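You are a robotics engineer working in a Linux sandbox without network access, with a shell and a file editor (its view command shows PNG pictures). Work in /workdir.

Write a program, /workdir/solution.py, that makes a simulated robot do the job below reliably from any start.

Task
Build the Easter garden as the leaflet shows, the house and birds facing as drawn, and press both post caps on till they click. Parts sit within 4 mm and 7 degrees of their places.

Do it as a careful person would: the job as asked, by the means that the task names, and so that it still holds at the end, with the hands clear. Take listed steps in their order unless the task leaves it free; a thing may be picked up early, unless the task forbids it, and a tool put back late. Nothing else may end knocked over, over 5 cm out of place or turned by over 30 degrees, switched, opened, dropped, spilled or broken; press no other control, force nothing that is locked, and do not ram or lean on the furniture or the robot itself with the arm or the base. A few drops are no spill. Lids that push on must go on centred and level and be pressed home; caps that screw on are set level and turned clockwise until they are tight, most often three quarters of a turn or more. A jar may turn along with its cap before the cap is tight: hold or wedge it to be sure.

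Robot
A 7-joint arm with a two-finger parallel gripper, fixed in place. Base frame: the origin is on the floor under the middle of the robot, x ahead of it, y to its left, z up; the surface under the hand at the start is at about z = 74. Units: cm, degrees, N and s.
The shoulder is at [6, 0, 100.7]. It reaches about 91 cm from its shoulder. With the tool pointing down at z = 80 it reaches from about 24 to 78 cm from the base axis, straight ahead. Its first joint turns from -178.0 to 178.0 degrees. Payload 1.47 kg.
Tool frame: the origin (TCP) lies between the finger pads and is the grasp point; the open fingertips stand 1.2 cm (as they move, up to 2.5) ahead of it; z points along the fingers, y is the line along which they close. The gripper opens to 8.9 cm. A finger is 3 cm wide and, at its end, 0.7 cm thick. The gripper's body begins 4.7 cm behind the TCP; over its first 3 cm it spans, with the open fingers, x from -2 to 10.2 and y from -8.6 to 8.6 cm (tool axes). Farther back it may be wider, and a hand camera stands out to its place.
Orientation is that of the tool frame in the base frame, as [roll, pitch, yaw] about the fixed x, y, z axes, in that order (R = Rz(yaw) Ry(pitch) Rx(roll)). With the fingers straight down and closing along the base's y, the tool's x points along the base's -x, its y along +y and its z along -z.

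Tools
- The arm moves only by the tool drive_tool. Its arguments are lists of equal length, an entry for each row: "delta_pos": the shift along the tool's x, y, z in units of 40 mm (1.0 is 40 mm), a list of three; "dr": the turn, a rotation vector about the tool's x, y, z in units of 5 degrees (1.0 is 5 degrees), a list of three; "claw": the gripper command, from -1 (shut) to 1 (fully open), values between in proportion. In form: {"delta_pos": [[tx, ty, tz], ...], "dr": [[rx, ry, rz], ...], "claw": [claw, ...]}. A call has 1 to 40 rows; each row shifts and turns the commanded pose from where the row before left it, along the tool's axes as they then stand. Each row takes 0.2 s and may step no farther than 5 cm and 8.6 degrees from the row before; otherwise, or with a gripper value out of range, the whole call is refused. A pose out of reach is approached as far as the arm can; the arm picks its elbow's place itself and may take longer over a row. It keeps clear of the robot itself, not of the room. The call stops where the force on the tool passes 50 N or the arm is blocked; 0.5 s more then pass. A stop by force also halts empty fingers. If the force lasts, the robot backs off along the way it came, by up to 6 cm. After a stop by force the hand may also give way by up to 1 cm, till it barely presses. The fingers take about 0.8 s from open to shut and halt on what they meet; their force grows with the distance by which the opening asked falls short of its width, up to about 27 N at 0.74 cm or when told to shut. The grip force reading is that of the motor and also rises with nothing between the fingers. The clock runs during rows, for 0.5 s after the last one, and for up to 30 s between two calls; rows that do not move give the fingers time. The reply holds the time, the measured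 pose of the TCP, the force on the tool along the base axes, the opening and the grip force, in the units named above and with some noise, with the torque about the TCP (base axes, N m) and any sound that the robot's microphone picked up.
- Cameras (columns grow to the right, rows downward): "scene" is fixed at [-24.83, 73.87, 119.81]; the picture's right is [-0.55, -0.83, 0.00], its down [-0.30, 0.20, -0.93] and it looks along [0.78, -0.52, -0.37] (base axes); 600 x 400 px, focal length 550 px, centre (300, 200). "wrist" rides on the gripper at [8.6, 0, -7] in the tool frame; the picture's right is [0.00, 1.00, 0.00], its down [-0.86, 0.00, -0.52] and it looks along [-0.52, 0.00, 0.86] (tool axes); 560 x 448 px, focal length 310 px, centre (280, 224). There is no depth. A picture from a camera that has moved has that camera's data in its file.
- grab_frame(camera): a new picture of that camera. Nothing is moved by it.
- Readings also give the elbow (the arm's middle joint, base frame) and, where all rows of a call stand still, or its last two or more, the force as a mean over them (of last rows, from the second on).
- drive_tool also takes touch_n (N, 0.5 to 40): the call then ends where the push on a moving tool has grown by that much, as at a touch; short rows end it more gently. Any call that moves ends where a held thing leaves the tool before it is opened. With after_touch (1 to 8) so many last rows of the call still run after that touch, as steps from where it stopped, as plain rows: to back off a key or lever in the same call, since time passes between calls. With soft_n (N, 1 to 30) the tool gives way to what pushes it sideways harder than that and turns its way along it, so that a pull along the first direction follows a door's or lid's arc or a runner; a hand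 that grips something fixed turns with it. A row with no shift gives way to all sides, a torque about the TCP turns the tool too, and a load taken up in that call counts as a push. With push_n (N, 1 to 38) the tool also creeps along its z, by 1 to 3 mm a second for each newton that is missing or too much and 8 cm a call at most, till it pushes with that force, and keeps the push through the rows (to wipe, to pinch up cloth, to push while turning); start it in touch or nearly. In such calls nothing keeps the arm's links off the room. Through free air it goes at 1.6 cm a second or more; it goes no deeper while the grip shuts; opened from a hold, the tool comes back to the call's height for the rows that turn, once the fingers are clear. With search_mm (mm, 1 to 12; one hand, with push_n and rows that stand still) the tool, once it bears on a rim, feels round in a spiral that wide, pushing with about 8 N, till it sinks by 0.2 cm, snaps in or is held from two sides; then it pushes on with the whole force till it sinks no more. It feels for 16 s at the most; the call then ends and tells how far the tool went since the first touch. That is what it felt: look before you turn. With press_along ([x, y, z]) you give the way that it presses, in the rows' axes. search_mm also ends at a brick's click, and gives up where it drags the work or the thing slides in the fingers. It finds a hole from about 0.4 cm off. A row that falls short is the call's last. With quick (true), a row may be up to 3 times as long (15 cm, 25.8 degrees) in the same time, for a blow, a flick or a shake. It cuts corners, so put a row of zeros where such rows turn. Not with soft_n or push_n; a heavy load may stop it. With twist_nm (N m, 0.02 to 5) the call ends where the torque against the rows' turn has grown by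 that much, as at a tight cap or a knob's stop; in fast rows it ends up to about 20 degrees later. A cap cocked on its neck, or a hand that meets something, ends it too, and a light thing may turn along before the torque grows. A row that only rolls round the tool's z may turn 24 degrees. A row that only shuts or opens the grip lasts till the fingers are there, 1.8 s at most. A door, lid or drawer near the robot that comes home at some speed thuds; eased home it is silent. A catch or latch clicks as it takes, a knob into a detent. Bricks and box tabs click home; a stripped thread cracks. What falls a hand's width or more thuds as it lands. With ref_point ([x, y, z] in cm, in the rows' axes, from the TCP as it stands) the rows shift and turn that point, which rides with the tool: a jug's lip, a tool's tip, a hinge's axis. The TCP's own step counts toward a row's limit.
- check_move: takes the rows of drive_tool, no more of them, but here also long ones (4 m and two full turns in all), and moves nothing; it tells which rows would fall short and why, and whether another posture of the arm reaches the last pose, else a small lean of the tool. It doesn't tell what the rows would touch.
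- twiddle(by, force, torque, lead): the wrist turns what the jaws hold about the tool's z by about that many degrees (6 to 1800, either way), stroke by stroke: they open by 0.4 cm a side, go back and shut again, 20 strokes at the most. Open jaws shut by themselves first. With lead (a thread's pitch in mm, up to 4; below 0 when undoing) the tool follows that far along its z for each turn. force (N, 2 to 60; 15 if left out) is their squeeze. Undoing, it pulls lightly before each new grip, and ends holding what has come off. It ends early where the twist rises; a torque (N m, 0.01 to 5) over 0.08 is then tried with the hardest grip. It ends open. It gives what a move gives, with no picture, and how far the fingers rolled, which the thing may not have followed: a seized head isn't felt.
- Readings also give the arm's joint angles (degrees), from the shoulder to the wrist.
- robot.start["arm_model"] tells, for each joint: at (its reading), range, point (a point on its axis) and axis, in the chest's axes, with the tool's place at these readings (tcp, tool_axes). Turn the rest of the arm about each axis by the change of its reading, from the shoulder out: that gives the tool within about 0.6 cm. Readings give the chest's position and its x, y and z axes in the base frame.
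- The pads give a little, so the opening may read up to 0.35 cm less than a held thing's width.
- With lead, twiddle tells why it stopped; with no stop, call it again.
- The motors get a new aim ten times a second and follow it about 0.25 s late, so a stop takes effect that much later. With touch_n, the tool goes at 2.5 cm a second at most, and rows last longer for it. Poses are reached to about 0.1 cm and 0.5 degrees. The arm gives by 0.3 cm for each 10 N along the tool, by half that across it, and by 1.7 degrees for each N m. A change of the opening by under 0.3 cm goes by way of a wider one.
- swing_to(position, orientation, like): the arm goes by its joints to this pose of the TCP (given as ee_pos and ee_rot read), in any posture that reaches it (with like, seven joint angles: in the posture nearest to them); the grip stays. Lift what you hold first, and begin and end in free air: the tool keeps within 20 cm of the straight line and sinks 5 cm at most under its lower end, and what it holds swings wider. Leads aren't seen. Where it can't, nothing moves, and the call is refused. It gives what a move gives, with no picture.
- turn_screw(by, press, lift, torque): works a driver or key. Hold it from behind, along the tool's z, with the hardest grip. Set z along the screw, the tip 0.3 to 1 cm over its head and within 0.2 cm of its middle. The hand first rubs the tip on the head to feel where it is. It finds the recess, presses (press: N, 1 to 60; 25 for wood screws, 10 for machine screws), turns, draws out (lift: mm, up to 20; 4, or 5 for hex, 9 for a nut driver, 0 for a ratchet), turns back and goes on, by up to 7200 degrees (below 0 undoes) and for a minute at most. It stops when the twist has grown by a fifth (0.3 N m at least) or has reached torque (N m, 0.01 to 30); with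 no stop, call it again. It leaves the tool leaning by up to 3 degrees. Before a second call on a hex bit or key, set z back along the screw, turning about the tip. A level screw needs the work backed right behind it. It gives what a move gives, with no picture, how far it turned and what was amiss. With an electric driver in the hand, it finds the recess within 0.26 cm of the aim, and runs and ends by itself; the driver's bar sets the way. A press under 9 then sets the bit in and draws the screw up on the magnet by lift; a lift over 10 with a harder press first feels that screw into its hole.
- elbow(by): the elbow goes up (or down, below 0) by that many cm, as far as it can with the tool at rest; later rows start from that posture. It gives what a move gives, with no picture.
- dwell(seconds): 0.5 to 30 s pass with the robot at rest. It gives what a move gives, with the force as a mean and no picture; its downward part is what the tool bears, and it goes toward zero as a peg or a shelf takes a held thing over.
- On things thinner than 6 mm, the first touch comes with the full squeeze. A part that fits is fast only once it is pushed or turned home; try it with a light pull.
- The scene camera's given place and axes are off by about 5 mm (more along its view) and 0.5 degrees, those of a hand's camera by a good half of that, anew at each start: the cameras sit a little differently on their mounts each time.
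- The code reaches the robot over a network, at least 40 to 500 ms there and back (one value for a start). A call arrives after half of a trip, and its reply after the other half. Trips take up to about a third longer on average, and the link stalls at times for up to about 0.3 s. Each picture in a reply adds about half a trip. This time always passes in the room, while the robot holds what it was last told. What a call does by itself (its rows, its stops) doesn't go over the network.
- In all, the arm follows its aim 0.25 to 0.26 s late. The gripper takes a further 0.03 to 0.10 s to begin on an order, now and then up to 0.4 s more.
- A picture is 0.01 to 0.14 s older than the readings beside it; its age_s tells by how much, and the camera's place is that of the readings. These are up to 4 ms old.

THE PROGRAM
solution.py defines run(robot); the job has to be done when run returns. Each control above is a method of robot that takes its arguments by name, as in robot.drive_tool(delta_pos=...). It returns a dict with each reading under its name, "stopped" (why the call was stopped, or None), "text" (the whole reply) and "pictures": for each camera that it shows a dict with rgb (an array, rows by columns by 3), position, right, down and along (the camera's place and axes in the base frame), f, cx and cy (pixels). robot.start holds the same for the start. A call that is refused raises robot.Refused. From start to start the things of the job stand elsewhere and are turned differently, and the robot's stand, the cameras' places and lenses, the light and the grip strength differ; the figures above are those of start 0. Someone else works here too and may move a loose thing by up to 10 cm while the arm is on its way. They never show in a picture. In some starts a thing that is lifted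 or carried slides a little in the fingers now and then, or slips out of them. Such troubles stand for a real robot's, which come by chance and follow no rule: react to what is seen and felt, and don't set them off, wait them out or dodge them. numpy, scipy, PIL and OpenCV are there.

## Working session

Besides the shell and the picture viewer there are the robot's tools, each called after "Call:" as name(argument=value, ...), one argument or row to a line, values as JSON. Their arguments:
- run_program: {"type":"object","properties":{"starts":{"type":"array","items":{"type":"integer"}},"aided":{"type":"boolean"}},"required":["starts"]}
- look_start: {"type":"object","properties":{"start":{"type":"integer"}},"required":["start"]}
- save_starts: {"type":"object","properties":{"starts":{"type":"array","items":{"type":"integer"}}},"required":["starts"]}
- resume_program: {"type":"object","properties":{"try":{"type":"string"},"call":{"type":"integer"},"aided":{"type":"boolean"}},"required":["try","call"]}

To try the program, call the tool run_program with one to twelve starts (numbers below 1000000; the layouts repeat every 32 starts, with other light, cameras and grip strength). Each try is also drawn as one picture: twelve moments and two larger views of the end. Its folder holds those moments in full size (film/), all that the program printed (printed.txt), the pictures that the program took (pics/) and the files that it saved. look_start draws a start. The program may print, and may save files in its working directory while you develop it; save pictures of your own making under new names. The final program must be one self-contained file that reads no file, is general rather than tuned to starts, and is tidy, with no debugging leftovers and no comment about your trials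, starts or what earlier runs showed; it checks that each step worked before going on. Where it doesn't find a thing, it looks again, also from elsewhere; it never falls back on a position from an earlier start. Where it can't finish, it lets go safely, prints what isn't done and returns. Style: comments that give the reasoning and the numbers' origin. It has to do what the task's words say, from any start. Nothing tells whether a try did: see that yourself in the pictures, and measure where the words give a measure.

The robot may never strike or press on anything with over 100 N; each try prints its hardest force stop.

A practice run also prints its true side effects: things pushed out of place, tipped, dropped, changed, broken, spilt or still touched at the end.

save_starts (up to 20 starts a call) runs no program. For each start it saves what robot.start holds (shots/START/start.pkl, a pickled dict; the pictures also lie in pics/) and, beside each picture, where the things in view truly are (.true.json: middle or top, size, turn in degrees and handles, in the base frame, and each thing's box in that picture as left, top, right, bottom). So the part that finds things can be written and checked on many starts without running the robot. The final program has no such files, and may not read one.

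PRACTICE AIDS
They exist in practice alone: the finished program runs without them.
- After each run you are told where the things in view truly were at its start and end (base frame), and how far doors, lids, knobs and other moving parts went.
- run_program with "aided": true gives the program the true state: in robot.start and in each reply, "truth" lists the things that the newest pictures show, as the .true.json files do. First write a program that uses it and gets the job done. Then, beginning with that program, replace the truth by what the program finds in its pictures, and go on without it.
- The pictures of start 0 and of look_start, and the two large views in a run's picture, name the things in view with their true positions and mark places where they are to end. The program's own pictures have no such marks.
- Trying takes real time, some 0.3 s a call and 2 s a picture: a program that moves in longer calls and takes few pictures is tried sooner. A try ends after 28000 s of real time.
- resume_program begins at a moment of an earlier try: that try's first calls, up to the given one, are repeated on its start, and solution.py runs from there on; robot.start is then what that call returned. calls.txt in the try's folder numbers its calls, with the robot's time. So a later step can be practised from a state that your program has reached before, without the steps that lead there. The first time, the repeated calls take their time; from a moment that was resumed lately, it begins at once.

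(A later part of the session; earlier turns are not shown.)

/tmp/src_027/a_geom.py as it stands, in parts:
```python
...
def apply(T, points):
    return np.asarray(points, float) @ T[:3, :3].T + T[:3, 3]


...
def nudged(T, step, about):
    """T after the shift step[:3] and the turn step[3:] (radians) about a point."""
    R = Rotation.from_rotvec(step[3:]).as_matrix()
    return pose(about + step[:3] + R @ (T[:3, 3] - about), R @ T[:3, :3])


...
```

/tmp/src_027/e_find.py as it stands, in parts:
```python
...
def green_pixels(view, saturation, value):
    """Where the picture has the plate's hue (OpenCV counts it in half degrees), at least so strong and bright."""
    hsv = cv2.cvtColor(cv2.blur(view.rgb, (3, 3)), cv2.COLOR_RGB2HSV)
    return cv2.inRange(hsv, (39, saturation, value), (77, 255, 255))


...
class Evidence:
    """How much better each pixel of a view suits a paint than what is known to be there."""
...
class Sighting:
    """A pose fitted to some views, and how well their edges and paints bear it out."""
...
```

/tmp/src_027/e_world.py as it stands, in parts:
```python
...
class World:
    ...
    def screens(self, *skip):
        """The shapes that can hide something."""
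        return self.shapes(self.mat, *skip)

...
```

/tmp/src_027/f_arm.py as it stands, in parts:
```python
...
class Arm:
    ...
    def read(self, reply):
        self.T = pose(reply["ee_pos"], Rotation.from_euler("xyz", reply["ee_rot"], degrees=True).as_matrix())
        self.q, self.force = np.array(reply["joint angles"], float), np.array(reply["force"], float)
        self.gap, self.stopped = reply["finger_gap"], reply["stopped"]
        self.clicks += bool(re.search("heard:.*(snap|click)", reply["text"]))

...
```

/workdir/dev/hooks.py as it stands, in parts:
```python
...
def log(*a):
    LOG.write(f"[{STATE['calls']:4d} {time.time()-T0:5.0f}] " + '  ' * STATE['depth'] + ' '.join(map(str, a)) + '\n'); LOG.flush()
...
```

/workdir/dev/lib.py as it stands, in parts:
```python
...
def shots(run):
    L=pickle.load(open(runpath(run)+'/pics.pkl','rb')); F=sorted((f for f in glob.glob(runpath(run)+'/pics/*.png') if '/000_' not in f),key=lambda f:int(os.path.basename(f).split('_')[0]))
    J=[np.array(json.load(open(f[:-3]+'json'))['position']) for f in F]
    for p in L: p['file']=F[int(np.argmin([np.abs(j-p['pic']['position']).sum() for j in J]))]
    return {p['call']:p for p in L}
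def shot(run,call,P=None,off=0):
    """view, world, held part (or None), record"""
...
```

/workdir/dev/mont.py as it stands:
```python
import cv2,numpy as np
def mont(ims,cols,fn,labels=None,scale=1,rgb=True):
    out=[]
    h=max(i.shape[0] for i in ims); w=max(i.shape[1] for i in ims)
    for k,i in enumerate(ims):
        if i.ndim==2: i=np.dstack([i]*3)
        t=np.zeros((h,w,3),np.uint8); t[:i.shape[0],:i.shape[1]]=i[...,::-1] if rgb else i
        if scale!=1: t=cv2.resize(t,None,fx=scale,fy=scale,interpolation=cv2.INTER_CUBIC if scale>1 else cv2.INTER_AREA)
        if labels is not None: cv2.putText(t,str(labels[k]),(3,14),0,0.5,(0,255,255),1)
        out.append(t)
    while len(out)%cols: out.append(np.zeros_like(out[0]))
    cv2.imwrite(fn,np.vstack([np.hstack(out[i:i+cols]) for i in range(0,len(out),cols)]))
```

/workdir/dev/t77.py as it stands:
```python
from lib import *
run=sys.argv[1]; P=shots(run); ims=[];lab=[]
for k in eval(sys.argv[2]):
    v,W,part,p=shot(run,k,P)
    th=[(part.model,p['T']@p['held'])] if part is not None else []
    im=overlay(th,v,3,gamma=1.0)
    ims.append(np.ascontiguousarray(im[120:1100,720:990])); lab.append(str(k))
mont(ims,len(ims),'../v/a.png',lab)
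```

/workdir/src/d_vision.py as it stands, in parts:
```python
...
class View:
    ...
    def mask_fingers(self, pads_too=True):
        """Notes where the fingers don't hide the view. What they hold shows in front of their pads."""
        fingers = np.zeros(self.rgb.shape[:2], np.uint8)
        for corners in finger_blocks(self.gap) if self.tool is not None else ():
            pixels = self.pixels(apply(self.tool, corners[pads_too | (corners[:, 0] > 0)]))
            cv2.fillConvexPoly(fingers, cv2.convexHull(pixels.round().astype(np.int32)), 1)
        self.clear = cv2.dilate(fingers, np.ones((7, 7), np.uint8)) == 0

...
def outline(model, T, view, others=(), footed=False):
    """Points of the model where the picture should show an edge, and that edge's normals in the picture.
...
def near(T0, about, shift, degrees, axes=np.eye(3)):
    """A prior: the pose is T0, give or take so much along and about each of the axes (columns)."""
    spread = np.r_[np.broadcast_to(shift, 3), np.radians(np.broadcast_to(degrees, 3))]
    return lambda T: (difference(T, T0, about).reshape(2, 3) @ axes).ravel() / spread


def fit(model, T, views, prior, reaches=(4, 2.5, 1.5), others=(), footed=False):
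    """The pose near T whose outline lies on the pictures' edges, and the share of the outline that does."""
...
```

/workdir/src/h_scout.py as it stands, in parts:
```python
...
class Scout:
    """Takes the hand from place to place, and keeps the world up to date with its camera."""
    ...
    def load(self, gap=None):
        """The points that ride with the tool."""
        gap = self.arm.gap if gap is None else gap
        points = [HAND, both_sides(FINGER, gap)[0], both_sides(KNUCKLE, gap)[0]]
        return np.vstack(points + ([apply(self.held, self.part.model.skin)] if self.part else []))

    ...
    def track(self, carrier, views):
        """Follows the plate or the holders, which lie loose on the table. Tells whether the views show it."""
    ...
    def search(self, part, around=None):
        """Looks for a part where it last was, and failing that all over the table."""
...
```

View /workdir/v/a.png

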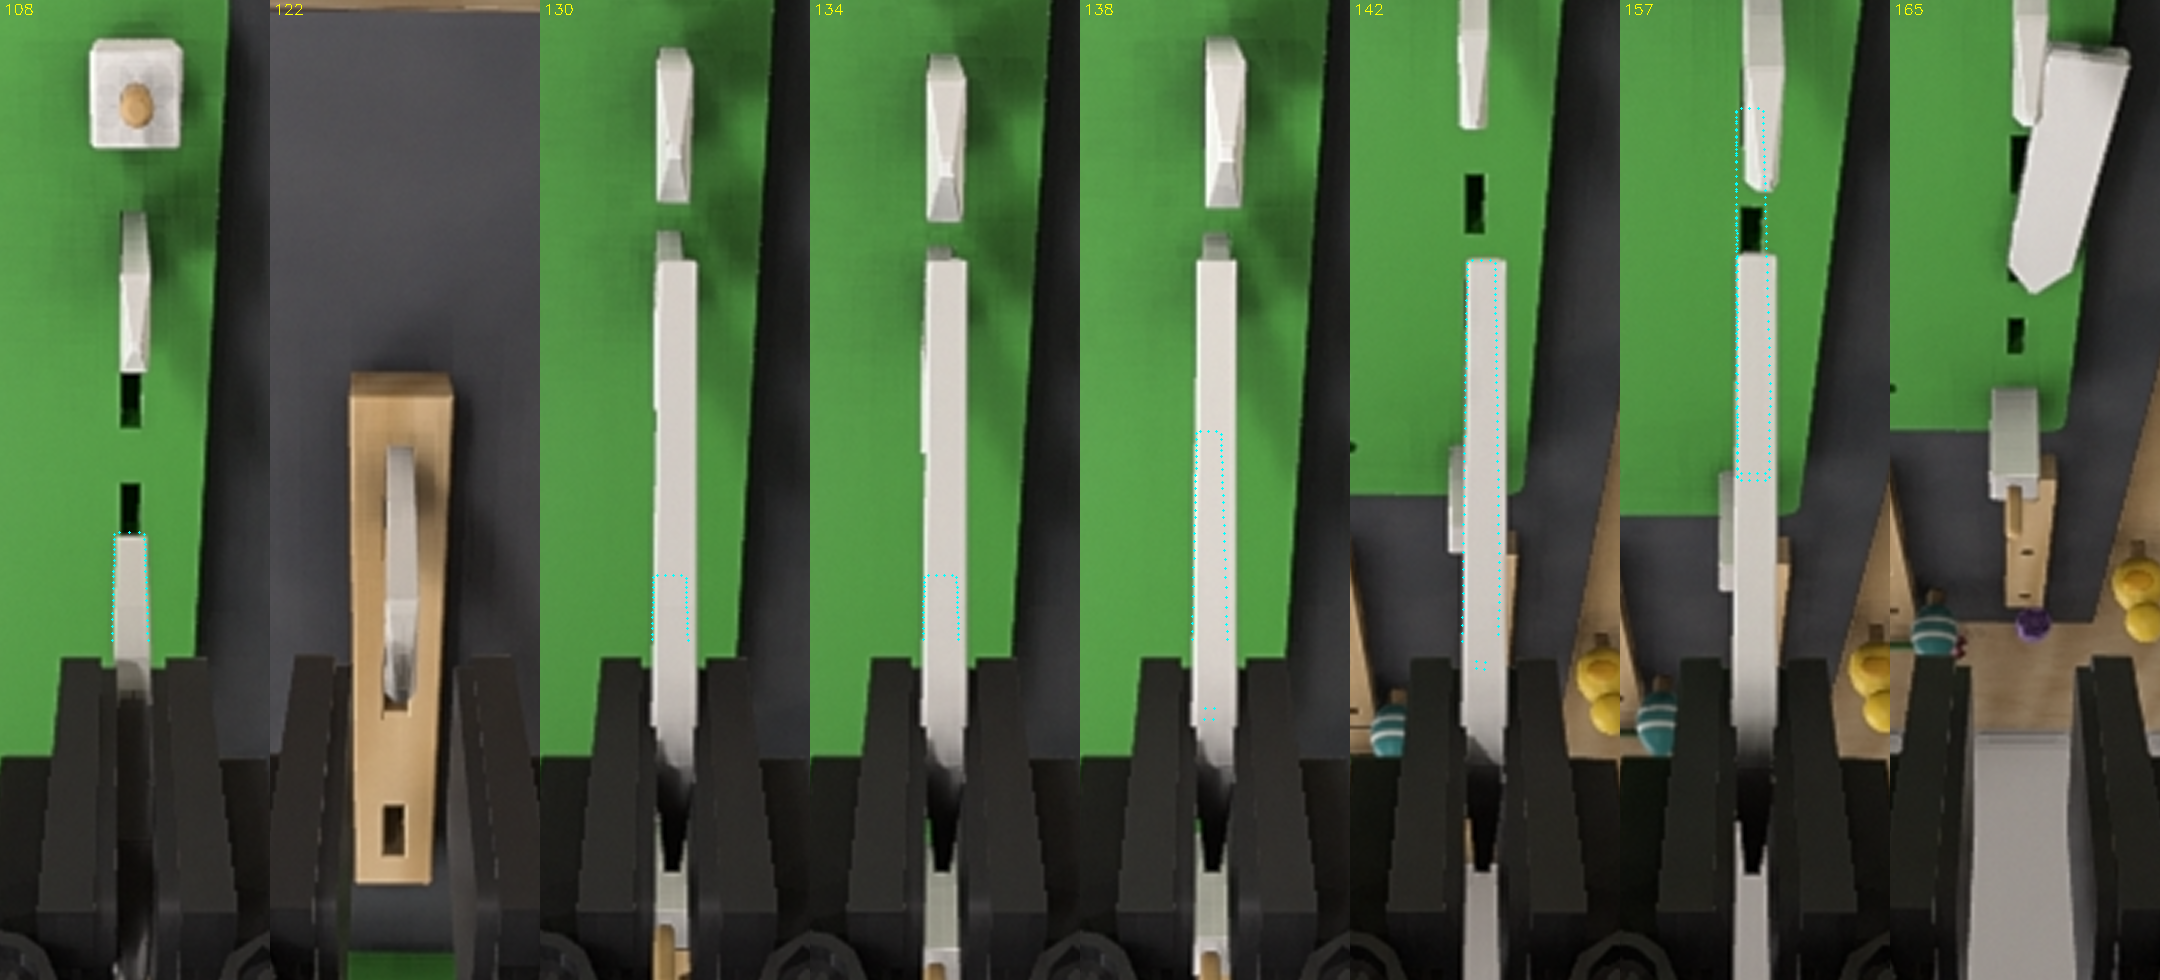

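```bash
cd /workdir; sed -n '/^def plumbed/,/^def in_fingers/p' src/e_find.py; grep -n "^def paint_merit" -A22 src/e_find.py; cat src/g_plan.py | sed -n 1,175p
```

```text
def plumbed(model, sighting, evidences, others):
    """A part that stands on level ground is plumb, which the pictures of a round one hardly tell."""
    if angle(sighting.T[:3, 2], UP) > 12:
        return sighting
    R = turn_between(sighting.T[:3, 2], UP) @ sighting.T[:3, :3]
    T = pose(apply(sighting.T, model.middle) - R @ model.middle, R)
    plumb = Sighting(model, T, evidences, others, near(T, model.middle, 0.5, (0.01, 0.01, 15)), (2.5, 1.5))
    return plumb if plumb.merit > sighting.merit - 0.12 * sighting.area else sighting


ROLLING = (CAP, HEN, CHICK, EGG, *TULIPS.values())  # flat pads don't square these


def slides(model, T, view, pinch, felt, rng):
    """Poses to which a held part may have slid from T and how unlikely each is; those that suit the view best.

    Between flat pads a part can slide, and turn about the line between them; a round body can also roll.
    `felt` says that a touch has just told its height.
    """
    whole = copy.copy(view)
    whole.clear = np.ones_like(view.clear)
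    points, normals = outline(model, T, whole, footed=True)
    every = len(points) // 150 + 1
    points = np.float32(apply(T, points[::every]) - pinch)
    ways = np.round(np.arctan2(*normals[::every].T[::-1]) * 8 / np.pi).astype(int) % 8
    gx, gy = (cv2.Sobel(view.rgb, cv2.CV_32F, dx, 1 - dx, scale=1 / 8) for dx in (1, 0))
    slopes = [np.linalg.norm(gx * np.cos(a) + gy * np.sin(a), axis=2) for a in np.float32(np.arange(8) * np.pi / 8)]
    edges = [cv2.dilate(np.clip((slope - 3) / 6, 0, 1) * view.heeded, None) for slope in slopes]
    maps = np.array([np.pad((1.4 * edge - 1) * view.clear, 1) for edge in edges])
    closing, corners = view.tool[:3, 1], apply(T, model.corners) - pinch
    down, rolling = unit(closing * closing[2] - UP), unit(np.cross(closing, T[:3, 2]) + 1e-6 * UP) * (model in ROLLING)

    def judged(tries):
        drop, aside, turned, rolled = tries.T[..., None]
        R = Rotation.from_rotvec(np.radians(turned * closing + rolled * rolling)).as_matrix()
        by = drop * down + aside * np.cross(closing, down)
        sunk = np.abs((corners @ R[:, 2].T).min(0) + by[:, 2] - corners[:, 2].min())
        # Unless it shows plainly, the part stayed as it was.
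        doubt = np.abs(tries) @ (7, 20, 0.7, 1) + (2 + 60 * sunk if felt else 8)
        columns, rows = view.cells(points, R, pinch + by)
        return every * maps[ways, rows, columns].sum(1) - doubt, doubt, R, by

    spread = np.array([0.3, 0.07, 6, 3 * (model in ROLLING)])  # cm down and aside, degrees turned and rolled
    tries = np.clip(rng.standard_t(2, (12000, 4)), -5, (7, 5, 5, 5)) * spread
    for narrow in (0.2, 0.1):
        best = tries[np.argsort(-judged(tries)[0])[:150]]
        tries = np.repeat(best, 20, 0) + narrow * spread * rng.normal(size=(3000, 4))
    merit, doubt, R, by = judged(tries)
    placed, found = corners @ R.transpose(0, 2, 1) + by[:, None], []
    while len(found) < 8 and np.isfinite(merit.max()):
        k = merit.argmax()
        found.append((pose(pinch + by[k], R[k]) @ pose(-pinch) @ T, doubt[k]))
        merit[np.abs(placed - placed[k]).max((1, 2)) < 0.2] = -np.inf
    return found


def in_fingers(model, held, gripped, view, others, felt, rng):
200:def paint_merit(model, T, evidences, others=()):
201-    """The evidence summed over all that the views should show of the model, and that area (both in cm^2)."""
202-    total = area = 0.0
203-    for evidence in evidences:
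204-        view = evidence.view
205-        eye, corners = view.T[:3, 3], view.pixels(apply(T, model.corners))
206-        low, high = np.maximum(corners.min(0) - 2, 0).astype(int), np.minimum(corners.max(0) + 3, view.size).astype(int)
207-        if (high <= low).any():
208-            continue
209-        scale = np.linalg.norm(apply(T, model.middle) - eye) / view.f
210-        step = max(1, int(0.035 * model.radius / scale))
211-        rows, columns = np.mgrid[low[1] // step * step:high[1]:step, low[0] // step * step:high[0]:step].reshape(2, -1)
212-        rays = view.rays(np.c_[columns, rows])
213-        depth, solid = cast(model.solids, apply(inv(T), eye), rays @ T[:3, :3])
214-        seen = (solid >= 0) & evidence.open[rows, columns]
215-        seen[seen] = ~hidden(others, eye, eye + rays[seen] * depth[seen, None], 0.3)
216-        for k in np.unique(solid[seen]):
217-            here = seen & (solid == k)
218-            total += evidence.of(model.paints[k])[rows[here], columns[here]].sum() * (step * scale) ** 2
219-        area += seen.sum() * (step * scale) ** 2
220-    return total, area
221-
222-


# ---------------------------------------------------------------------------------------------
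# Planning: room for the hand, routes, viewpoints and grasps
# ---------------------------------------------------------------------------------------------

# Points on a finger and on its knuckle: along the tool's x, outward from the pad, back from the tip.
TAPER = ((0, 0.72), (0.6, 0.9), (1.2, 1.1), (1.9, 1.3), (2.7, 1.4), (3.5, 1.45), (4.3, 1.5))
FINGER = np.array([(x, out, back) for x in np.linspace(-1.5, 1.5, 5) for back, thick in TAPER for out in (0, thick)])
KNUCKLE = np.array([(x, out, back) for x in (-1.8, -0.6, 0.6, 1.8)
                    for out, back in ((1, 4.4), (2, 4.4), (2.8, 5.2), (3.6, 6.2), (4.2, 7.4), (4.2, 8.6))])
# Points on the rest of the hand, from the robot's sheet and the scene camera's pictures.
HAND = np.vstack([box((-2.1, 0, 2.1), np.linspace(-5, 5, 7), (-4.7,)),
                  *[box((-half, half), np.linspace(-5, 5, 6), (z,))
                    for half, z in ((2.6, -7), (3.4, -9.5), (3.9, -12), (3.9, -15))],
                  lathe([(4.5, -18), (4.8, -21), (5, -24), (5, -28)], sides=10),
                  box((-6, -4), (-1.8, 0, 1.8), (-8, -10.3, -12.5)),  # the block on the back of the hand
                  box((7, 9, 11), (-1.6, 0, 1.6), (-6.2, -10)), box((5.5,), (0,), (-10.5,))])  # the camera
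CAMERA_PLACE = np.array([8.6, 0, -7])


def both_sides(points, gaps):
    """Finger points in the tool's frame for each of the gaps."""
    gaps = np.reshape(gaps, (-1, 1))
    x, y, z = np.broadcast_arrays(points[:, 0], gaps / 2 + points[:, 1], fingertip(gaps) - points[:, 2])
    return np.concatenate([np.stack([x, y, z], -1), np.stack([x, -y, z], -1)], 1)


def carried(tools, points):
    return np.float32(points) @ np.float32(tools[:, :3, :3].transpose(0, 2, 1)) + np.float32(tools[:, None, :3, 3])


def headroom(relief, tools, points, margin):
    """For each tool pose, how high the lowest of the points stays over all that is within `margin` of it."""
    placed = carried(tools, points)
    return (placed[..., 2] - relief.at(placed, margin)).min(1)


def raised(relief, tool, load):
    """The tool's pose, lifted until all the points that ride with it are well clear of everything."""
    return shifted(tool, max(0.0, 2.0 - headroom(relief, tool[None], load, 2.0)[0]) * UP)


def room(relief, tools, gaps):
    """The free width (cm, in steps) beside the fingers at each tool pose; below 0 where the hand doesn't fit."""
    free, gaps = np.full(len(tools), -1.0), np.broadcast_to(gaps, len(tools))
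    left = np.nonzero(headroom(relief, tools, HAND, 1.2) > 0.6)[0]
    left = left[headroom(relief, tools[left], both_sides(KNUCKLE, gaps[left]), 0.5) > 0.3]
    for margin in (0.0, 0.2, 0.4, 0.7):
        left = left[headroom(relief, tools[left], both_sides(FINGER, gaps[left]), margin) > 0.1]
        free[left] = margin
        if margin == 0.2:  # more counts only where the rest of the hand has room to spare as well
            left = left[headroom(relief, tools[left], HAND, 2.0) > 1.0]
    return free


def cramp(free):
    """The cost of so little room."""
    return np.interp(free, (0, 0.2, 0.4, 0.7), (6, 2.5, 0.8, 0))


def along_tool(tools, distance):
    moved = np.array(tools)
    moved[..., :3, 3] += np.reshape(distance, np.shape(distance) + (1,)) * moved[..., :3, 2]
    return moved


def approach_to(tools):
    """The hand comes straight down by 3 cm, and goes the last 3 cm along the fingers."""
    above = along_tool(tools, -3.0)
    above[..., 2, 3] += 3
    return above


class Router:
    """Postures and swings that keep the arm, the hand and what it holds off everything."""

    DETOURS = ((0, 0), (4, 0), (8, 0), (4, 8), (12, 5), (8, 15), (20, 10), (14, 24), (6, -8))  # cm up and drawn in

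    def __init__(self, kinematics):
        self.kinematics = kinematics

    def arm_clear(self, relief, q):
        """Whether the wrist and forearm stay off the table's things, and the hand off the robot."""
        tools, joints, _ = self.kinematics.forward(q)
        wrist, elbow, shoulder = joints[:, 5], joints[:, 3], self.kinematics.shoulder
        links = np.stack([wrist, 0.7 * wrist + 0.3 * elbow, 0.4 * wrist + 0.6 * elbow], 1)
        clear = (links[..., 2] - relief.at(links, 6.0)).min(1) > 6  # these links are up to 6 cm in radius
        hand = np.concatenate([carried(tools, HAND[::3]), wrist[:, None]], 1)
        for a, b, radius in ((shoulder - 30 * UP, shoulder, 12.0), (shoulder, elbow, 12.0), (elbow, links[:, 1], 7.0)):
            a, b = (np.broadcast_to(end, wrist.shape)[:, None] for end in (a, b))
            share = np.clip(((hand - a) * (b - a)).sum(-1) / ((b - a) ** 2).sum(-1), 0, 1)
            clear &= np.linalg.norm(hand - a - share[..., None] * (b - a), axis=-1).min(1) > radius
        return clear

    def postures(self, relief, tools, seeds=None):
        q, reached = self.kinematics.inverse(tools, seeds)
        return q, reached & self.arm_clear(relief, q)

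    def in_reach(self, tools):
        """A quick first test: the flange's place lies in the shell that the arm can reach."""
        distance = np.linalg.norm(along_tool(tools, -24.7)[..., :3, 3] - self.kinematics.shoulder, axis=-1)
        return (distance > 17) & (distance < 73)

    def route(self, relief, q0, T0, T1, load, refusals=0):
        """The plainest list of swings (a pose and a posture each) from T0 to T1, both in free air; or None.

        A swing goes straight in the joints and may sag, so it is tried higher, in more pieces, and
        drawn in toward the robot, away from the leaflet. `load` holds all points that ride with the tool.
        Each time that the robot has refused a swing, the wider detours come first.
        """
        (qa,), _ = self.kinematics.inverse(T0, q0)
        (qb,), reached = self.postures(relief, T1)
        least = min(1.2, headroom(relief, T0[None], load, 1.5)[0] - 0.2)
        detours = np.roll(self.DETOURS, -2 * refusals, axis=0) if reached[0] else ()
        for (lift, back), pieces in itertools.product(detours, (2, 4) if refusals else (1, 2, 4)):
            q = np.linspace(qa, qb, pieces + 1)
            tools = self.kinematics.forward(q)[0]
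            tools[1:-1, 2, 3] = np.maximum(tools[1:-1, 2, 3], max(T0[2, 3], T1[2, 3]))
            tools[:, :3, 3] += lift * UP + back * unit((self.kinematics.shoulder - tools[:, :3, 3]) * [1, 1, 0])
            q, good = self.kinematics.inverse(tools, q)
            swings = [*zip(tools, q), (T1, qb)] if lift or back else [*zip(tools[1:-1], q[1:-1]), (T1, qb)]
            starts = [qa] + [posture for _, posture in swings]
            if good.all() and all(self.swing_clear(relief, a, b, load, least) for a, b in zip(starts, starts[1:])):
                return swings
        return None

    def swing_clear(self, relief, qa, qb, load, least):
        path = np.linspace(qa, qb, 4 + int(np.abs(qb - qa).max() / 3))
        tools = self.kinematics.forward(path)[0]
        heights = tools[:, 2, 3]
        return (heights.min() > heights[[0, -1]].min() - 3 and headroom(relief, tools, load, 1.5).min() > least
                and self.arm_clear(relief, path[2:]).all())

    def viewpoints(self, arm, relief, screens, points, load, distances, count, slant):
        """Tool poses from which the camera sees the points well, from sides as far apart as may be."""
        target = points.mean(0)
        outward = unit((target - self.kinematics.shoulder) * [1, 1, 0])
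        sights = [-UP] + [turn(UP, a) @ outward * np.sin(s) - UP * np.cos(s)
                          for s in np.radians([20, 35, 50]) for a in range(0, 360, 30)]
        tools, along, cost = [], [], []
        for sight, (rank, distance) in itertools.product(sights, enumerate(distances)):
            covered = hidden(screens, target - distance * sight, points, 0.3).mean()
            for a in range(0, 360, 90):
                tools.append(arm.looking(target, sight, distance, turn(UP, a) @ outward, 10))
                along.append(sight)
                cost.append(8 * covered + 1.5 * rank + ((angle(sight, -UP) - slant) / 25) ** 2)
        tools, along, cost = np.array(tools), np.array(along), np.array(cost)
        keep = self.in_reach(tools) & (headroom(relief, tools, load, 2.0) > 2)
        if not keep.any():
            return []
        tools, along, cost = tools[keep], along[keep], cost[keep]
        q, good = self.postures(relief, tools)
        cost, chosen, last = np.where(good, cost + strain_of(q), np.inf), [], arm.q
        while len(chosen) < count and np.isfinite(cost.min()):
            best = (cost + np.abs(q - last).max(1) / 90).argmin()
            chosen.append(tools[best])
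            apart, last = angle(along, along[best]), q[best]
            cost = np.where(apart < 10, np.inf, cost + 8 * np.maximum(0, 1 - apart / 55))
        return chosen


# Where the fingers may close on each part: the point midway between the pads, the closing
# direction (None: any way across the part's axis), the width there, and a cost for lesser holds.
HOLDS = {
    POST: [((0, 0, z), axis, 1.6, cost) for z, cost in ((3.2, 0), (4.0, 0.3)) for axis in (X_AXIS, Y_AXIS)],
    PICKET: [((0, y, z), axis, width, cost) for z in (4.2, 5.6)
             for y, axis, width, cost in ((0, Y_AXIS, 0.5, 0), (-0.24, X_AXIS, 1.8, 0.5), (0.24, X_AXIS, 1.8, 0.5))],
    RAIL: [*[((x, 0, z), Y_AXIS, 1.7, abs(x) / 3) for x in (0, -3.4, 3.4) for z in (0.25, 0.55)],
           ((0, 0, 0.4), UP, 0.8, 3)],
    CAP: [((0, 0, 0.95), None, 2.02, 0)],
    HOUSE: [((0, 0, z), axis, width, 0) for z in (3.4, 4.6) for axis, width in ((X_AXIS, 4.8), (Y_AXIS, 4.0))],
    ROOF: [((0, 0, 1.2), Y_AXIS, 4.8, 0), ((0, 0, 0.2), X_AXIS, 6.2, 3)],
    HEN: [((0, 0, 2.75), Y_AXIS, 2.6, 0), ((0.18, 0, 4.6), X_AXIS, 4.88, 3), ((0, 0, 2.75), X_AXIS, 3.98, 3)],
    CHICK: [((0, 0, 2.28), None, 2.9, 0)],
```

```bash
cd /workdir/dev; cat t73.py | head -30; cat > t78.py <<'E'
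from lib import *
import re
runs=[r for r in sorted(glob.glob('/workdir/runs/0*/pics.pkl')) if int(r.split('/')[-2][:3])>=20][int(sys.argv[1])::2]
out=[]
for r in runs:
    d=os.path.basename(os.path.dirname(r)); run=f"{int(d[:3])}s{d.split('start')[1]}"
    if run=='27s32': continue
    P=shots(run); ks=sorted(P); txt=open(os.path.dirname(r)+'/log.txt').read()
    for m in re.finditer(r'\[\s*(\d+)\s+\d+\]\s+regard -> \w+ foot moved \[(.*?)\] turn\(tool\) \[(.*?)\]',txt):
        k=int(m[1])
        if k not in P: continue
        v,W,part,p=shot(run,k,P)
        if part is None: continue
        mv=np.array(m[2].split(),float); tn=np.radians(np.array(m[3].split(),float))
        H=nudged(p['held'],np.r_[mv,tn],p['held'][:3,3]); T=p['T']@H; model=part.model
        v.mask_fingers(pads_too=False)
        if "stem" not in model.paints: v.heeded = np.float32(cv2.erode(green_pixels(v, 85, 5), np.ones((5, 5), np.uint8)) == 0)
        T2,s=fit(model,T,[v],near(T,model.middle,.01,.1),(2,),W.screens(),True)
        n=len(outline(model,T,v,W.screens(),True)[0])
        out.append((run,k,part.name,s,n,np.linalg.norm(mv)))
pickle.dump(out,open(f'/tmp/reg{sys.argv[1]}.pkl','wb'))
E
export OMP_NUM_THREADS=1; time (python3 -W ignore t78.py 0 > /tmp/o0 2>&1 &  python3 -W ignore t78.py 1 > /tmp/o1 2>&1; wait); cat /tmp/o0 /tmp/o1; python3 - <<'E'
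import pickle,numpy as np
o=pickle.load(open('/tmp/reg0.pkl','rb'))+pickle.load(open('/tmp/reg1.pkl','rb'))
for n in sorted({x[2] for x in o}):
    a=[x for x in o if x[2]==n]; s=np.array([x[3] for x in a])
    print(n,len(a),np.percentile(s,[1,5,25,50]).round(2),' '.join(f"{x[0]}:{x[1]}={x[3]:.2f}/{x[4]}" for x in sorted(a,key=lambda x:x[3])[:12] if x[3]<.62))
E
```

```text
from lib import *
run='26s18'; P=shots(run)
for k in (655,706,709,824,934,937,1017):
    v,W,part,p=shot(run,k,P)
    print(k,in_fingers(part.model,p['held'],p['held'],v,W.screens(),k%2==0,np.random.default_rng(0))[:3].round(3).ravel())
ks=[k for k in P if 886<=k<=892]; vs=[shot(run,k,P)[0] for k in ks]; W=shot(run,ks[-1],P)[1]
s=Scout.__new__(Scout); s.world=W; s.rng=np.random.default_rng(0); part=[p for p in W.parts if p.model is EGG][0]; part.T=None
r=s.identify(part,vs,thorough=True); print(r.T.round(3).ravel(),r.merit)
ks=[k for k in P if k<25 and P[k]['cam']=='wrist']; vs=[shot(run,k,P)[0] for k in ks]; W.leaflet.T=None
print(find_leaflet([Evidence(v,W) for v in vs],W,s.rng).round(3).ravel(), plate_in(vs[0]))
cap 101 [0.61 0.85 0.95 0.97] 25s19:297=0.60/231 20s3:320=0.61/140
chick 149 [0.75 0.82 0.88 0.92] 
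egg 61 [0.79 0.85 0.91 0.95] 
hen 59 [0.78 0.8  0.85 0.88] 
house 46 [0.78 0.82 0.92 0.95] 
picket 313 [0.   0.78 0.98 1.  ] 21s16:146=0.00/0 21s16:201=0.00/0 21s16:225=0.00/0 25s17:113=0.00/0 25s17:140=0.00/0 25s19:161=0.00/0 25s19:191=0.00/0 25s21:172=0.00/0 21s11:112=0.00/0 27s39:115=0.00/0 27s34:130=0.43/43 27s34:134=0.45/43
pink tulip 52 [0.83 0.85 0.9  0.93] 
post 94 [0.89 0.91 0.94 0.96] 
purple tulip 52 [0.82 0.85 0.89 0.92] 
rail 44 [0.74 0.75 0.83 0.88] 
red tulip 53 [0.83 0.87 0.9  0.93] 
roof 44 [0.89 0.91 0.95 0.97] 
real	0m30.263s
user	0m50.385s
sys	0m5.918s
```

```bash
cd /workdir/dev; python3 - <<'E'
import pickle,numpy as np
o=pickle.load(open('/tmp/reg0.pkl','rb'))+pickle.load(open('/tmp/reg1.pkl','rb'))
print(' '.join(f"{x[0]}:{x[1]}={x[3]:.2f}/{x[4]}/{x[5]:.1f}" for x in sorted(o,key=lambda x:x[3]) if x[2]=='picket' and x[3]<.9))
print(np.percentile([x[4] for x in o if x[2]=='picket'],[3,5,10,25,50,75]))
E
grep -n -B6 -A8 "^\[ 115 " ../runs/027_start39/log.txt | cut -c1-170 | sed 's/  */ /g'; OMP_NUM_THREADS=1 python3 -W ignore t77.py 27s39 "[k for k in sorted(P) if 90<k<150][:8]"
```

```text
21s16:146=0.00/0/0.0 21s16:201=0.00/0/0.0 21s16:225=0.00/0/0.0 25s17:113=0.00/0/0.0 25s17:140=0.00/0/0.0 25s19:161=0.00/0/0.0 25s19:191=0.00/0/0.0 25s21:172=0.00/0/0.0 21s11:112=0.00/0/0.0 27s39:115=0.00/0/0.0 27s34:130=0.43/43/0.0 27s34:134=0.45/43/0.0 27s34:157=0.54/59/0.9 21s8:130=0.74/44/0.0 27s39:168=0.76/52/0.4 21s10:170=0.77/117/0.1 27s34:142=0.79/89/0.1 25s18:226=0.80/120/0.5 25s19:246=0.80/44/0.0 25s19:221=0.84/43/0.0 21s12:214=0.85/28/0.0 27s34:153=0.85/190/0.1 27s34:146=0.87/87/2.5 21s8:204=0.88/45/0.0 21s10:85=0.89/89/0.1 21s10:146=0.89/112/0.0 27s36:137=0.89/72/0.1
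[ 3.6 14.  24.2 41.  50.  54. ]
48-[ 101 207] work_on ==== 3 picket move 0
49-[ 101 209] plan -> to plate [-5.09 20.62 0.82] tilt 0 yaw -0 cost 0.0 risk 0.0 w 0.50 open 1.3 lean 0/0 cam [-1. 0. -0.] [-1. 0. -0.] tcp [-0. 0. 5.27]
50-[ 104 211] last_look -> [ 0.01 0.05 -0.02]
51-[ 108 215] pick -> gap 0.49 of 0.5 off [0.03 0. 0.08]
52-[ 112 219] regard -> True foot moved [ 0.31 -0.04 0.48] turn(tool) [ 0. 4. -0.1] spin 0.1
53-[ 112 219] replan now
54:[ 115 224] regard -> True foot moved [-0. 0. -0.] turn(tool) [0. 0. 0.] spin -0.0
55-[ 116 226] . 3.5 F [0.4, -0.5, 0.8] gap 0.49 foot [-0. 0.01 1.74] -0.1 | row 4: TOUCH | 
56-[ 117 228] . 3.5 F [-1.0, -0.3, 1.2] gap 0.49 foot [-0.01 0.02 1.75] -0.1 | row 5: TOUCH | 
57-[ 117 228] sink -> aim [-0. 0.01] -0.1 hover [-0. 0.01 1.74] end [-0.01 0.02 1.75] -0.1 F [-1. -0.3 1.2]
58-[ 119 230] regard -> True foot moved [-0. -0.01 -0. ] turn(tool) [ 0. -0. -0.] spin 0.0
59-[ 121 234] . 3.5 F [-0.4, 0.3, 0.8] gap 0.49 foot [-0. -0.05 1.18] -0.0 | row 11: TOUCH | 
60-[ 121 234] sink -> aim [-0. -0.] -0.0 hover [-0. -0.05 1.43] end [-0. -0.05 1.18] -0.0 F [-0.4 0.3 0.8]
61-[ 123 237] . 3.5 F [-0.4, 0.4, 0.0] gap 0.49 foot [0.03 0.15 1.27] -0.0 | row 9: TOUCH | 
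62-[ 123 237] sink -> aim [-0.03 0.03] -0.0 hover [0.05 0.12 1.55] end [0.03 0.15 1.27] -0.0 F [-0.4 0.4 0. ]
```

```bash
cd /workdir/dev; cat > t79.py <<'E'
from lib import *
import re
runs=[r for r in sorted(glob.glob('/workdir/runs/0*/pics.pkl')) if int(r.split('/')[-2][:3])>=20][int(sys.argv[1])::2]
out=[]
for r in runs:
    d=os.path.basename(os.path.dirname(r)); run=f"{int(d[:3])}s{d.split('start')[1]}"
    if run=='27s32': continue
    P=shots(run); ks=sorted(P); txt=open(os.path.dirname(r)+'/log.txt').read()
    for m in re.finditer(r'\[\s*(\d+)\s+\d+\]\s+standing -> ([a-z ]+) (\S+) n(\d)',txt):
        k=int(m[1]); n=int(m[4])
        if k not in P or n!=1: continue
        v,W,part,p=shot(run,k,P)
        tip=p['T'][:3,3]
        c=[q for q in W.parts if q.name==m[2] and q.carrier is W.plate and q.T is not None]
        if not c: continue
        part=min(c,key=lambda q:np.linalg.norm((apply(q.T,q.model.middle)-tip)-((apply(q.T,q.model.middle)-tip)@p['T'][:3,2])*p['T'][:3,2]*0.5))
        s=Scout.__new__(Fitter); s.world=W; s.part=None; s.track(W.plate,[v])
        S=Sighting(part.model,part.T,[Evidence(v,W,[part])],W.screens(part),near(part.T,(0,0,0),(.04,.04,.2),2))
        out.append((run,k,part.name,m[3],S.support,S.paint,S.area))
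pickle.dump(out,open(f'/tmp/reg{sys.argv[1]}.pkl','wb'))
E
export OMP_NUM_THREADS=1; time (python3 -W ignore t79.py 0 > /tmp/o0 2>&1 &  python3 -W ignore t79.py 1 > /tmp/o1 2>&1; wait); cat /tmp/o0 /tmp/o1; python3 - <<'E'
import pickle,numpy as np
o=pickle.load(open('/tmp/reg0.pkl','rb'))+pickle.load(open('/tmp/reg1.pkl','rb'))
for n in sorted({x[2] for x in o}):
    a=[x for x in o if x[2]==n]; f=lambda x:f"{x[0]}:{x[1]}={x[3]}/{x[4]:.2f}/{x[5]:.1f}/{x[6]:.0f}"
    print(n,len(a),'sup',np.percentile([x[4] for x in a],[5,25,50]).round(2),'paint',np.percentile([x[5] for x in a],[5,25,50]).round(2),'\n   ',' '.join(f(x) for x in sorted(a,key=lambda x:x[4])[:4]),'\n   ',' '.join(f(x) for x in sorted(a,key=lambda x:x[5])[:4]))
E
```

```text
cap 45 sup [0.79 0.9  0.94] paint [2.32 2.49 2.57] 
    27s34:366=None/0.27/0.0/0 21s10:345=0.0/0.72/2.3/4 21s12:304=0.04/0.78/2.7/4 21s16:317=0.02/0.79/2.5/4 
    27s34:366=None/0.27/0.0/0 27s34:433=0.01/0.98/2.3/1 21s10:345=0.0/0.72/2.3/4 20s14:308=-0.06/0.91/2.3/4
chick 44 sup [0.79 0.86 0.91] paint [0.57 1.38 1.74] 
    26s18:599=-0.06/0.73/-0.8/9 27s38:757=-0.01/0.77/0.7/10 26s18:885=-0.0/0.79/1.6/9 20s3:728=0.07/0.80/0.3/10 
    26s18:599=-0.06/0.73/-0.8/9 20s3:728=0.07/0.80/0.3/10 21s11:646=0.03/0.91/0.6/10 27s33:612=0.11/0.91/0.7/9
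egg 22 sup [0.88 0.91 0.93] paint [0.43 1.06 1.28] 
    26s18:1032=-0.03/0.84/1.7/7 21s8:860=-0.08/0.88/1.0/7 21s10:723=-0.01/0.88/1.1/7 20s3:815=-0.04/0.89/0.7/7 
    26s23:746=-0.06/0.93/0.4/7 20s13:970=-0.08/0.93/0.4/7 27s38:829=-0.04/0.91/0.5/7 25s20:861=-0.03/0.92/0.5/7
hen 22 sup [0.74 0.84 0.86] paint [1.26 1.66 1.78] 
    25s19:625=0.05/0.71/2.3/13 21s10:604=0.02/0.73/2.0/10 20s5:629=0.05/0.78/1.7/13 26s23:606=0.01/0.80/1.7/10 
    21s16:593=0.03/0.89/0.7/9 25s20:567=0.05/0.85/1.2/13 20s3:688=0.02/0.87/1.6/11 21s12:669=0.05/0.86/1.6/13
house 22 sup [0.83 0.88 0.93] paint [-0.27  1.23  2.09] 
    26s18:343=-0.08/0.81/0.6/36 20s14:349=-0.07/0.83/2.4/36 25s20:358=-0.04/0.83/1.7/34 21s8:361=-0.06/0.83/2.7/35 
    20s13:504=-0.04/0.92/-1.2/35 27s36:397=-0.07/0.93/-0.3/31 21s12:391=-0.07/0.94/0.6/34 26s18:343=-0.08/0.81/0.6/36
picket 132 sup [0.78 0.9  0.93] paint [-1.54 -1.13 -0.37] 
    27s36:213=None/0.36/-1.7/3 27s34:165=0.06/0.66/0.9/2 20s3:167=-0.02/0.75/-1.6/2 25s20:121=0.05/0.75/-1.6/3 
    20s13:148=0.02/0.84/-1.7/3 27s36:213=None/0.36/-1.7/3 25s20:121=0.05/0.75/-1.6/3 20s3:167=-0.02/0.75/-1.6/2
pink tulip 22 sup [0.74 0.86 0.88] paint [0.25 0.79 1.09] 
    21s12:514=0.05/0.69/1.1/5 20s3:517=0.02/0.73/0.2/2 20s5:556=0.1/0.78/1.0/8 26s18:464=0.04/0.82/1.6/8 
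    20s3:517=0.02/0.73/0.2/2 21s15:518=0.05/0.91/0.2/2 25s20:459=0.07/0.89/0.5/8 20s13:705=-0.01/0.94/0.5/8
post 46 sup [0.83 0.87 0.91] paint [1.03 1.37 1.7 ] 
    20s5:56=0.12/0.78/1.8/5 27s38:75=0.04/0.81/1.6/5 21s10:48=0.04/0.83/1.8/5 27s39:47=-0.01/0.83/1.8/5 
    25s22:54=0.07/0.88/-0.9/6 26s23:77=0.03/0.88/1.0/5 25s17:75=-0.05/0.90/1.0/5 21s8:86=0.04/0.88/1.0/5
purple tulip 22 sup [0.59 0.78 0.83] paint [0.79 1.24 1.33] 
    26s23:566=-0.0/0.30/0.8/8 26s18:518=0.04/0.58/1.7/8 27s38:566=0.01/0.67/1.1/8 25s22:585=0.23/0.76/2.0/7 
    25s20:513=-0.1/0.83/0.7/8 26s23:566=-0.0/0.30/0.8/8 20s13:735=0.03/0.94/0.9/8 27s38:566=0.01/0.67/1.1/8
rail 22 sup [0.84 0.93 0.97] paint [2.2  3.01 3.19] 
    20s14:250=0.0/0.83/4.1/25 25s19:278=-0.05/0.83/2.8/28 27s33:241=0.01/0.88/1.9/29 21s16:256=0.07/0.88/3.1/27 
    27s33:241=0.01/0.88/1.9/29 27s39:333=0.01/0.93/2.2/29 27s38:267=0.1/0.97/2.5/30 25s19:278=-0.05/0.83/2.8/28
red tulip 22 sup [0.72 0.82 0.87] paint [-0.12  0.34  0.74] 
    26s18:432=-0.19/0.58/0.5/6 21s10:470=-0.02/0.72/0.6/8 27s38:454=0.05/0.75/-0.2/2 21s8:441=-0.01/0.78/0.7/8 
    27s38:454=0.05/0.75/-0.2/2 20s13:647=0.03/0.90/-0.1/8 25s20:426=0.03/0.87/-0.1/8 20s3:487=0.03/0.81/0.2/8
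roof 22 sup [0.82 0.93 0.97] paint [2.48 2.55 2.64] 
    21s16:385=0.03/0.73/2.6/25 27s39:469=0.04/0.82/2.7/26 25s19:434=0.06/0.85/2.5/28 25s17:445=-0.02/0.89/2.7/25 
    27s36:425=0.0/1.00/2.5/27 25s21:447=-0.01/0.99/2.5/26 27s38:398=-0.06/1.00/2.5/27 25s22:400=-0.05/1.00/2.5/27
real	0m49.699s
user	1m29.049s
sys	0m7.855s
```

```bash
cd /workdir; python3 - <<'E'
import re,glob,numpy as np
H=[];hi=[]
for f in sorted(glob.glob('runs/02*/log.txt')):
    if '027_start32' in f: continue
    name=None; L=open(f).read().split('\n'); to=''
    for i,l in enumerate(L):
        m=re.search(r'==== \d+ ([a-z ]+) move',l)
        if m: name=m[1]
        m=re.search(r'-> (?:ROUGH )?to (\w+)',l)
        if m: to=m[1]
        m=re.search(r'^\[\s*(\d+).*sink ->.* end \[(.*?)\].* F \[(.*?)\]',l)
        if m:
            z=float(m[2].split()[2]); H.append(z)
            if z<-0.2: print(f[5:16],m[1],name,to,z,m[3],'|',next((x.split('standing')[1][:30] for x in L[i:i+6] if 'standing' in x),''))
            if z>(3.9 if name=='rail' else 2.1): hi.append(f"{f[5:16]}:{m[1]} {name} {to} {z}")
print(len(H)); print('\n'.join(hi))
E
```

```text
027_start34 160 picket plate -0.49 -0.2 -0.3 -0.3 |  -> picket 0.06 n1 [ 0.03 -0.0
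027_start38 664 hen holders -0.42 -2.8  0.9  3.2 | 
027_start39 588 hen plate -0.34 -0.7  0.9  1.8 |  -> hen 0.03 n1 [-0.01  0.02  
1082
025_start21:197 picket plate 2.19
027_start34:136 picket plate 6.87
027_start34:155 picket plate 5.11
```

```bash
cd /workdir; python3 - <<'E'
import re,glob,numpy as np
for f in sorted(glob.glob('runs/02*/log.txt')):
    if '027_start32' in f: continue
    name=None; o=[]
    for l in open(f):
        m=re.search(r'==== \d+ ([a-z ]+) move',l)
        if m: name=m[1]
        m=re.search(r'^\[\s*(\d+).*regard -> \w+ foot moved \[(.*?)\] turn\(tool\) \[(.*?)\]',l)
        if m:
            d=np.array(m[2].split(),float); t=np.array(m[3].split(),float)
            if np.linalg.norm(d)>.6: o.append(f"{name[:4]}({d[0]:.1f},{d[2]:.1f},{t[1]:.0f}°)")
        if 'SETBACK in work_on it slipped' in l: o.append(name[:4]+'-OUT')
    print(f[5:16],' '.join(o))
E
sed -n 122,131p runs/027_start34/calls.txt
```

```text
020_start13 
020_start14 
020_start3/ cap(-0.7,1.7,-46°)
020_start5/ 
021_start10 pick(0.1,1.1,2°)
021_start11 
021_start12 red -OUT
021_start15 
021_start16 chic(0.3,0.5,-2°) chic-OUT
021_start8/ 
023_start12 
024_start12 
025_start17 
025_start18 
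025_start19 
025_start20 chic-OUT chic(-0.6,-0.2,-1°)
025_start21 pick(0.3,0.9,4°) pick(-0.6,-0.1,-6°)
025_start22 
026_start18 
026_start23 
027_start33 
027_start34 pick(3.7,-0.4,23°) pick(2.2,-1.2,14°) pick(-1.9,0.1,-9°) pick(0.7,-0.5,4°)
027_start36 
027_start38 
027_start39 
122 193.9 s grab_frame
123 195.8 s drive_tool
124 197.8 s drive_tool
125 199.0 s drive_tool
126 200.3 s drive_tool
127 201.3 s drive_tool
128 202.5 s swing_to
129 203.7 s swing_to
130 203.8 s grab_frame
131 205.1 s drive_tool
```

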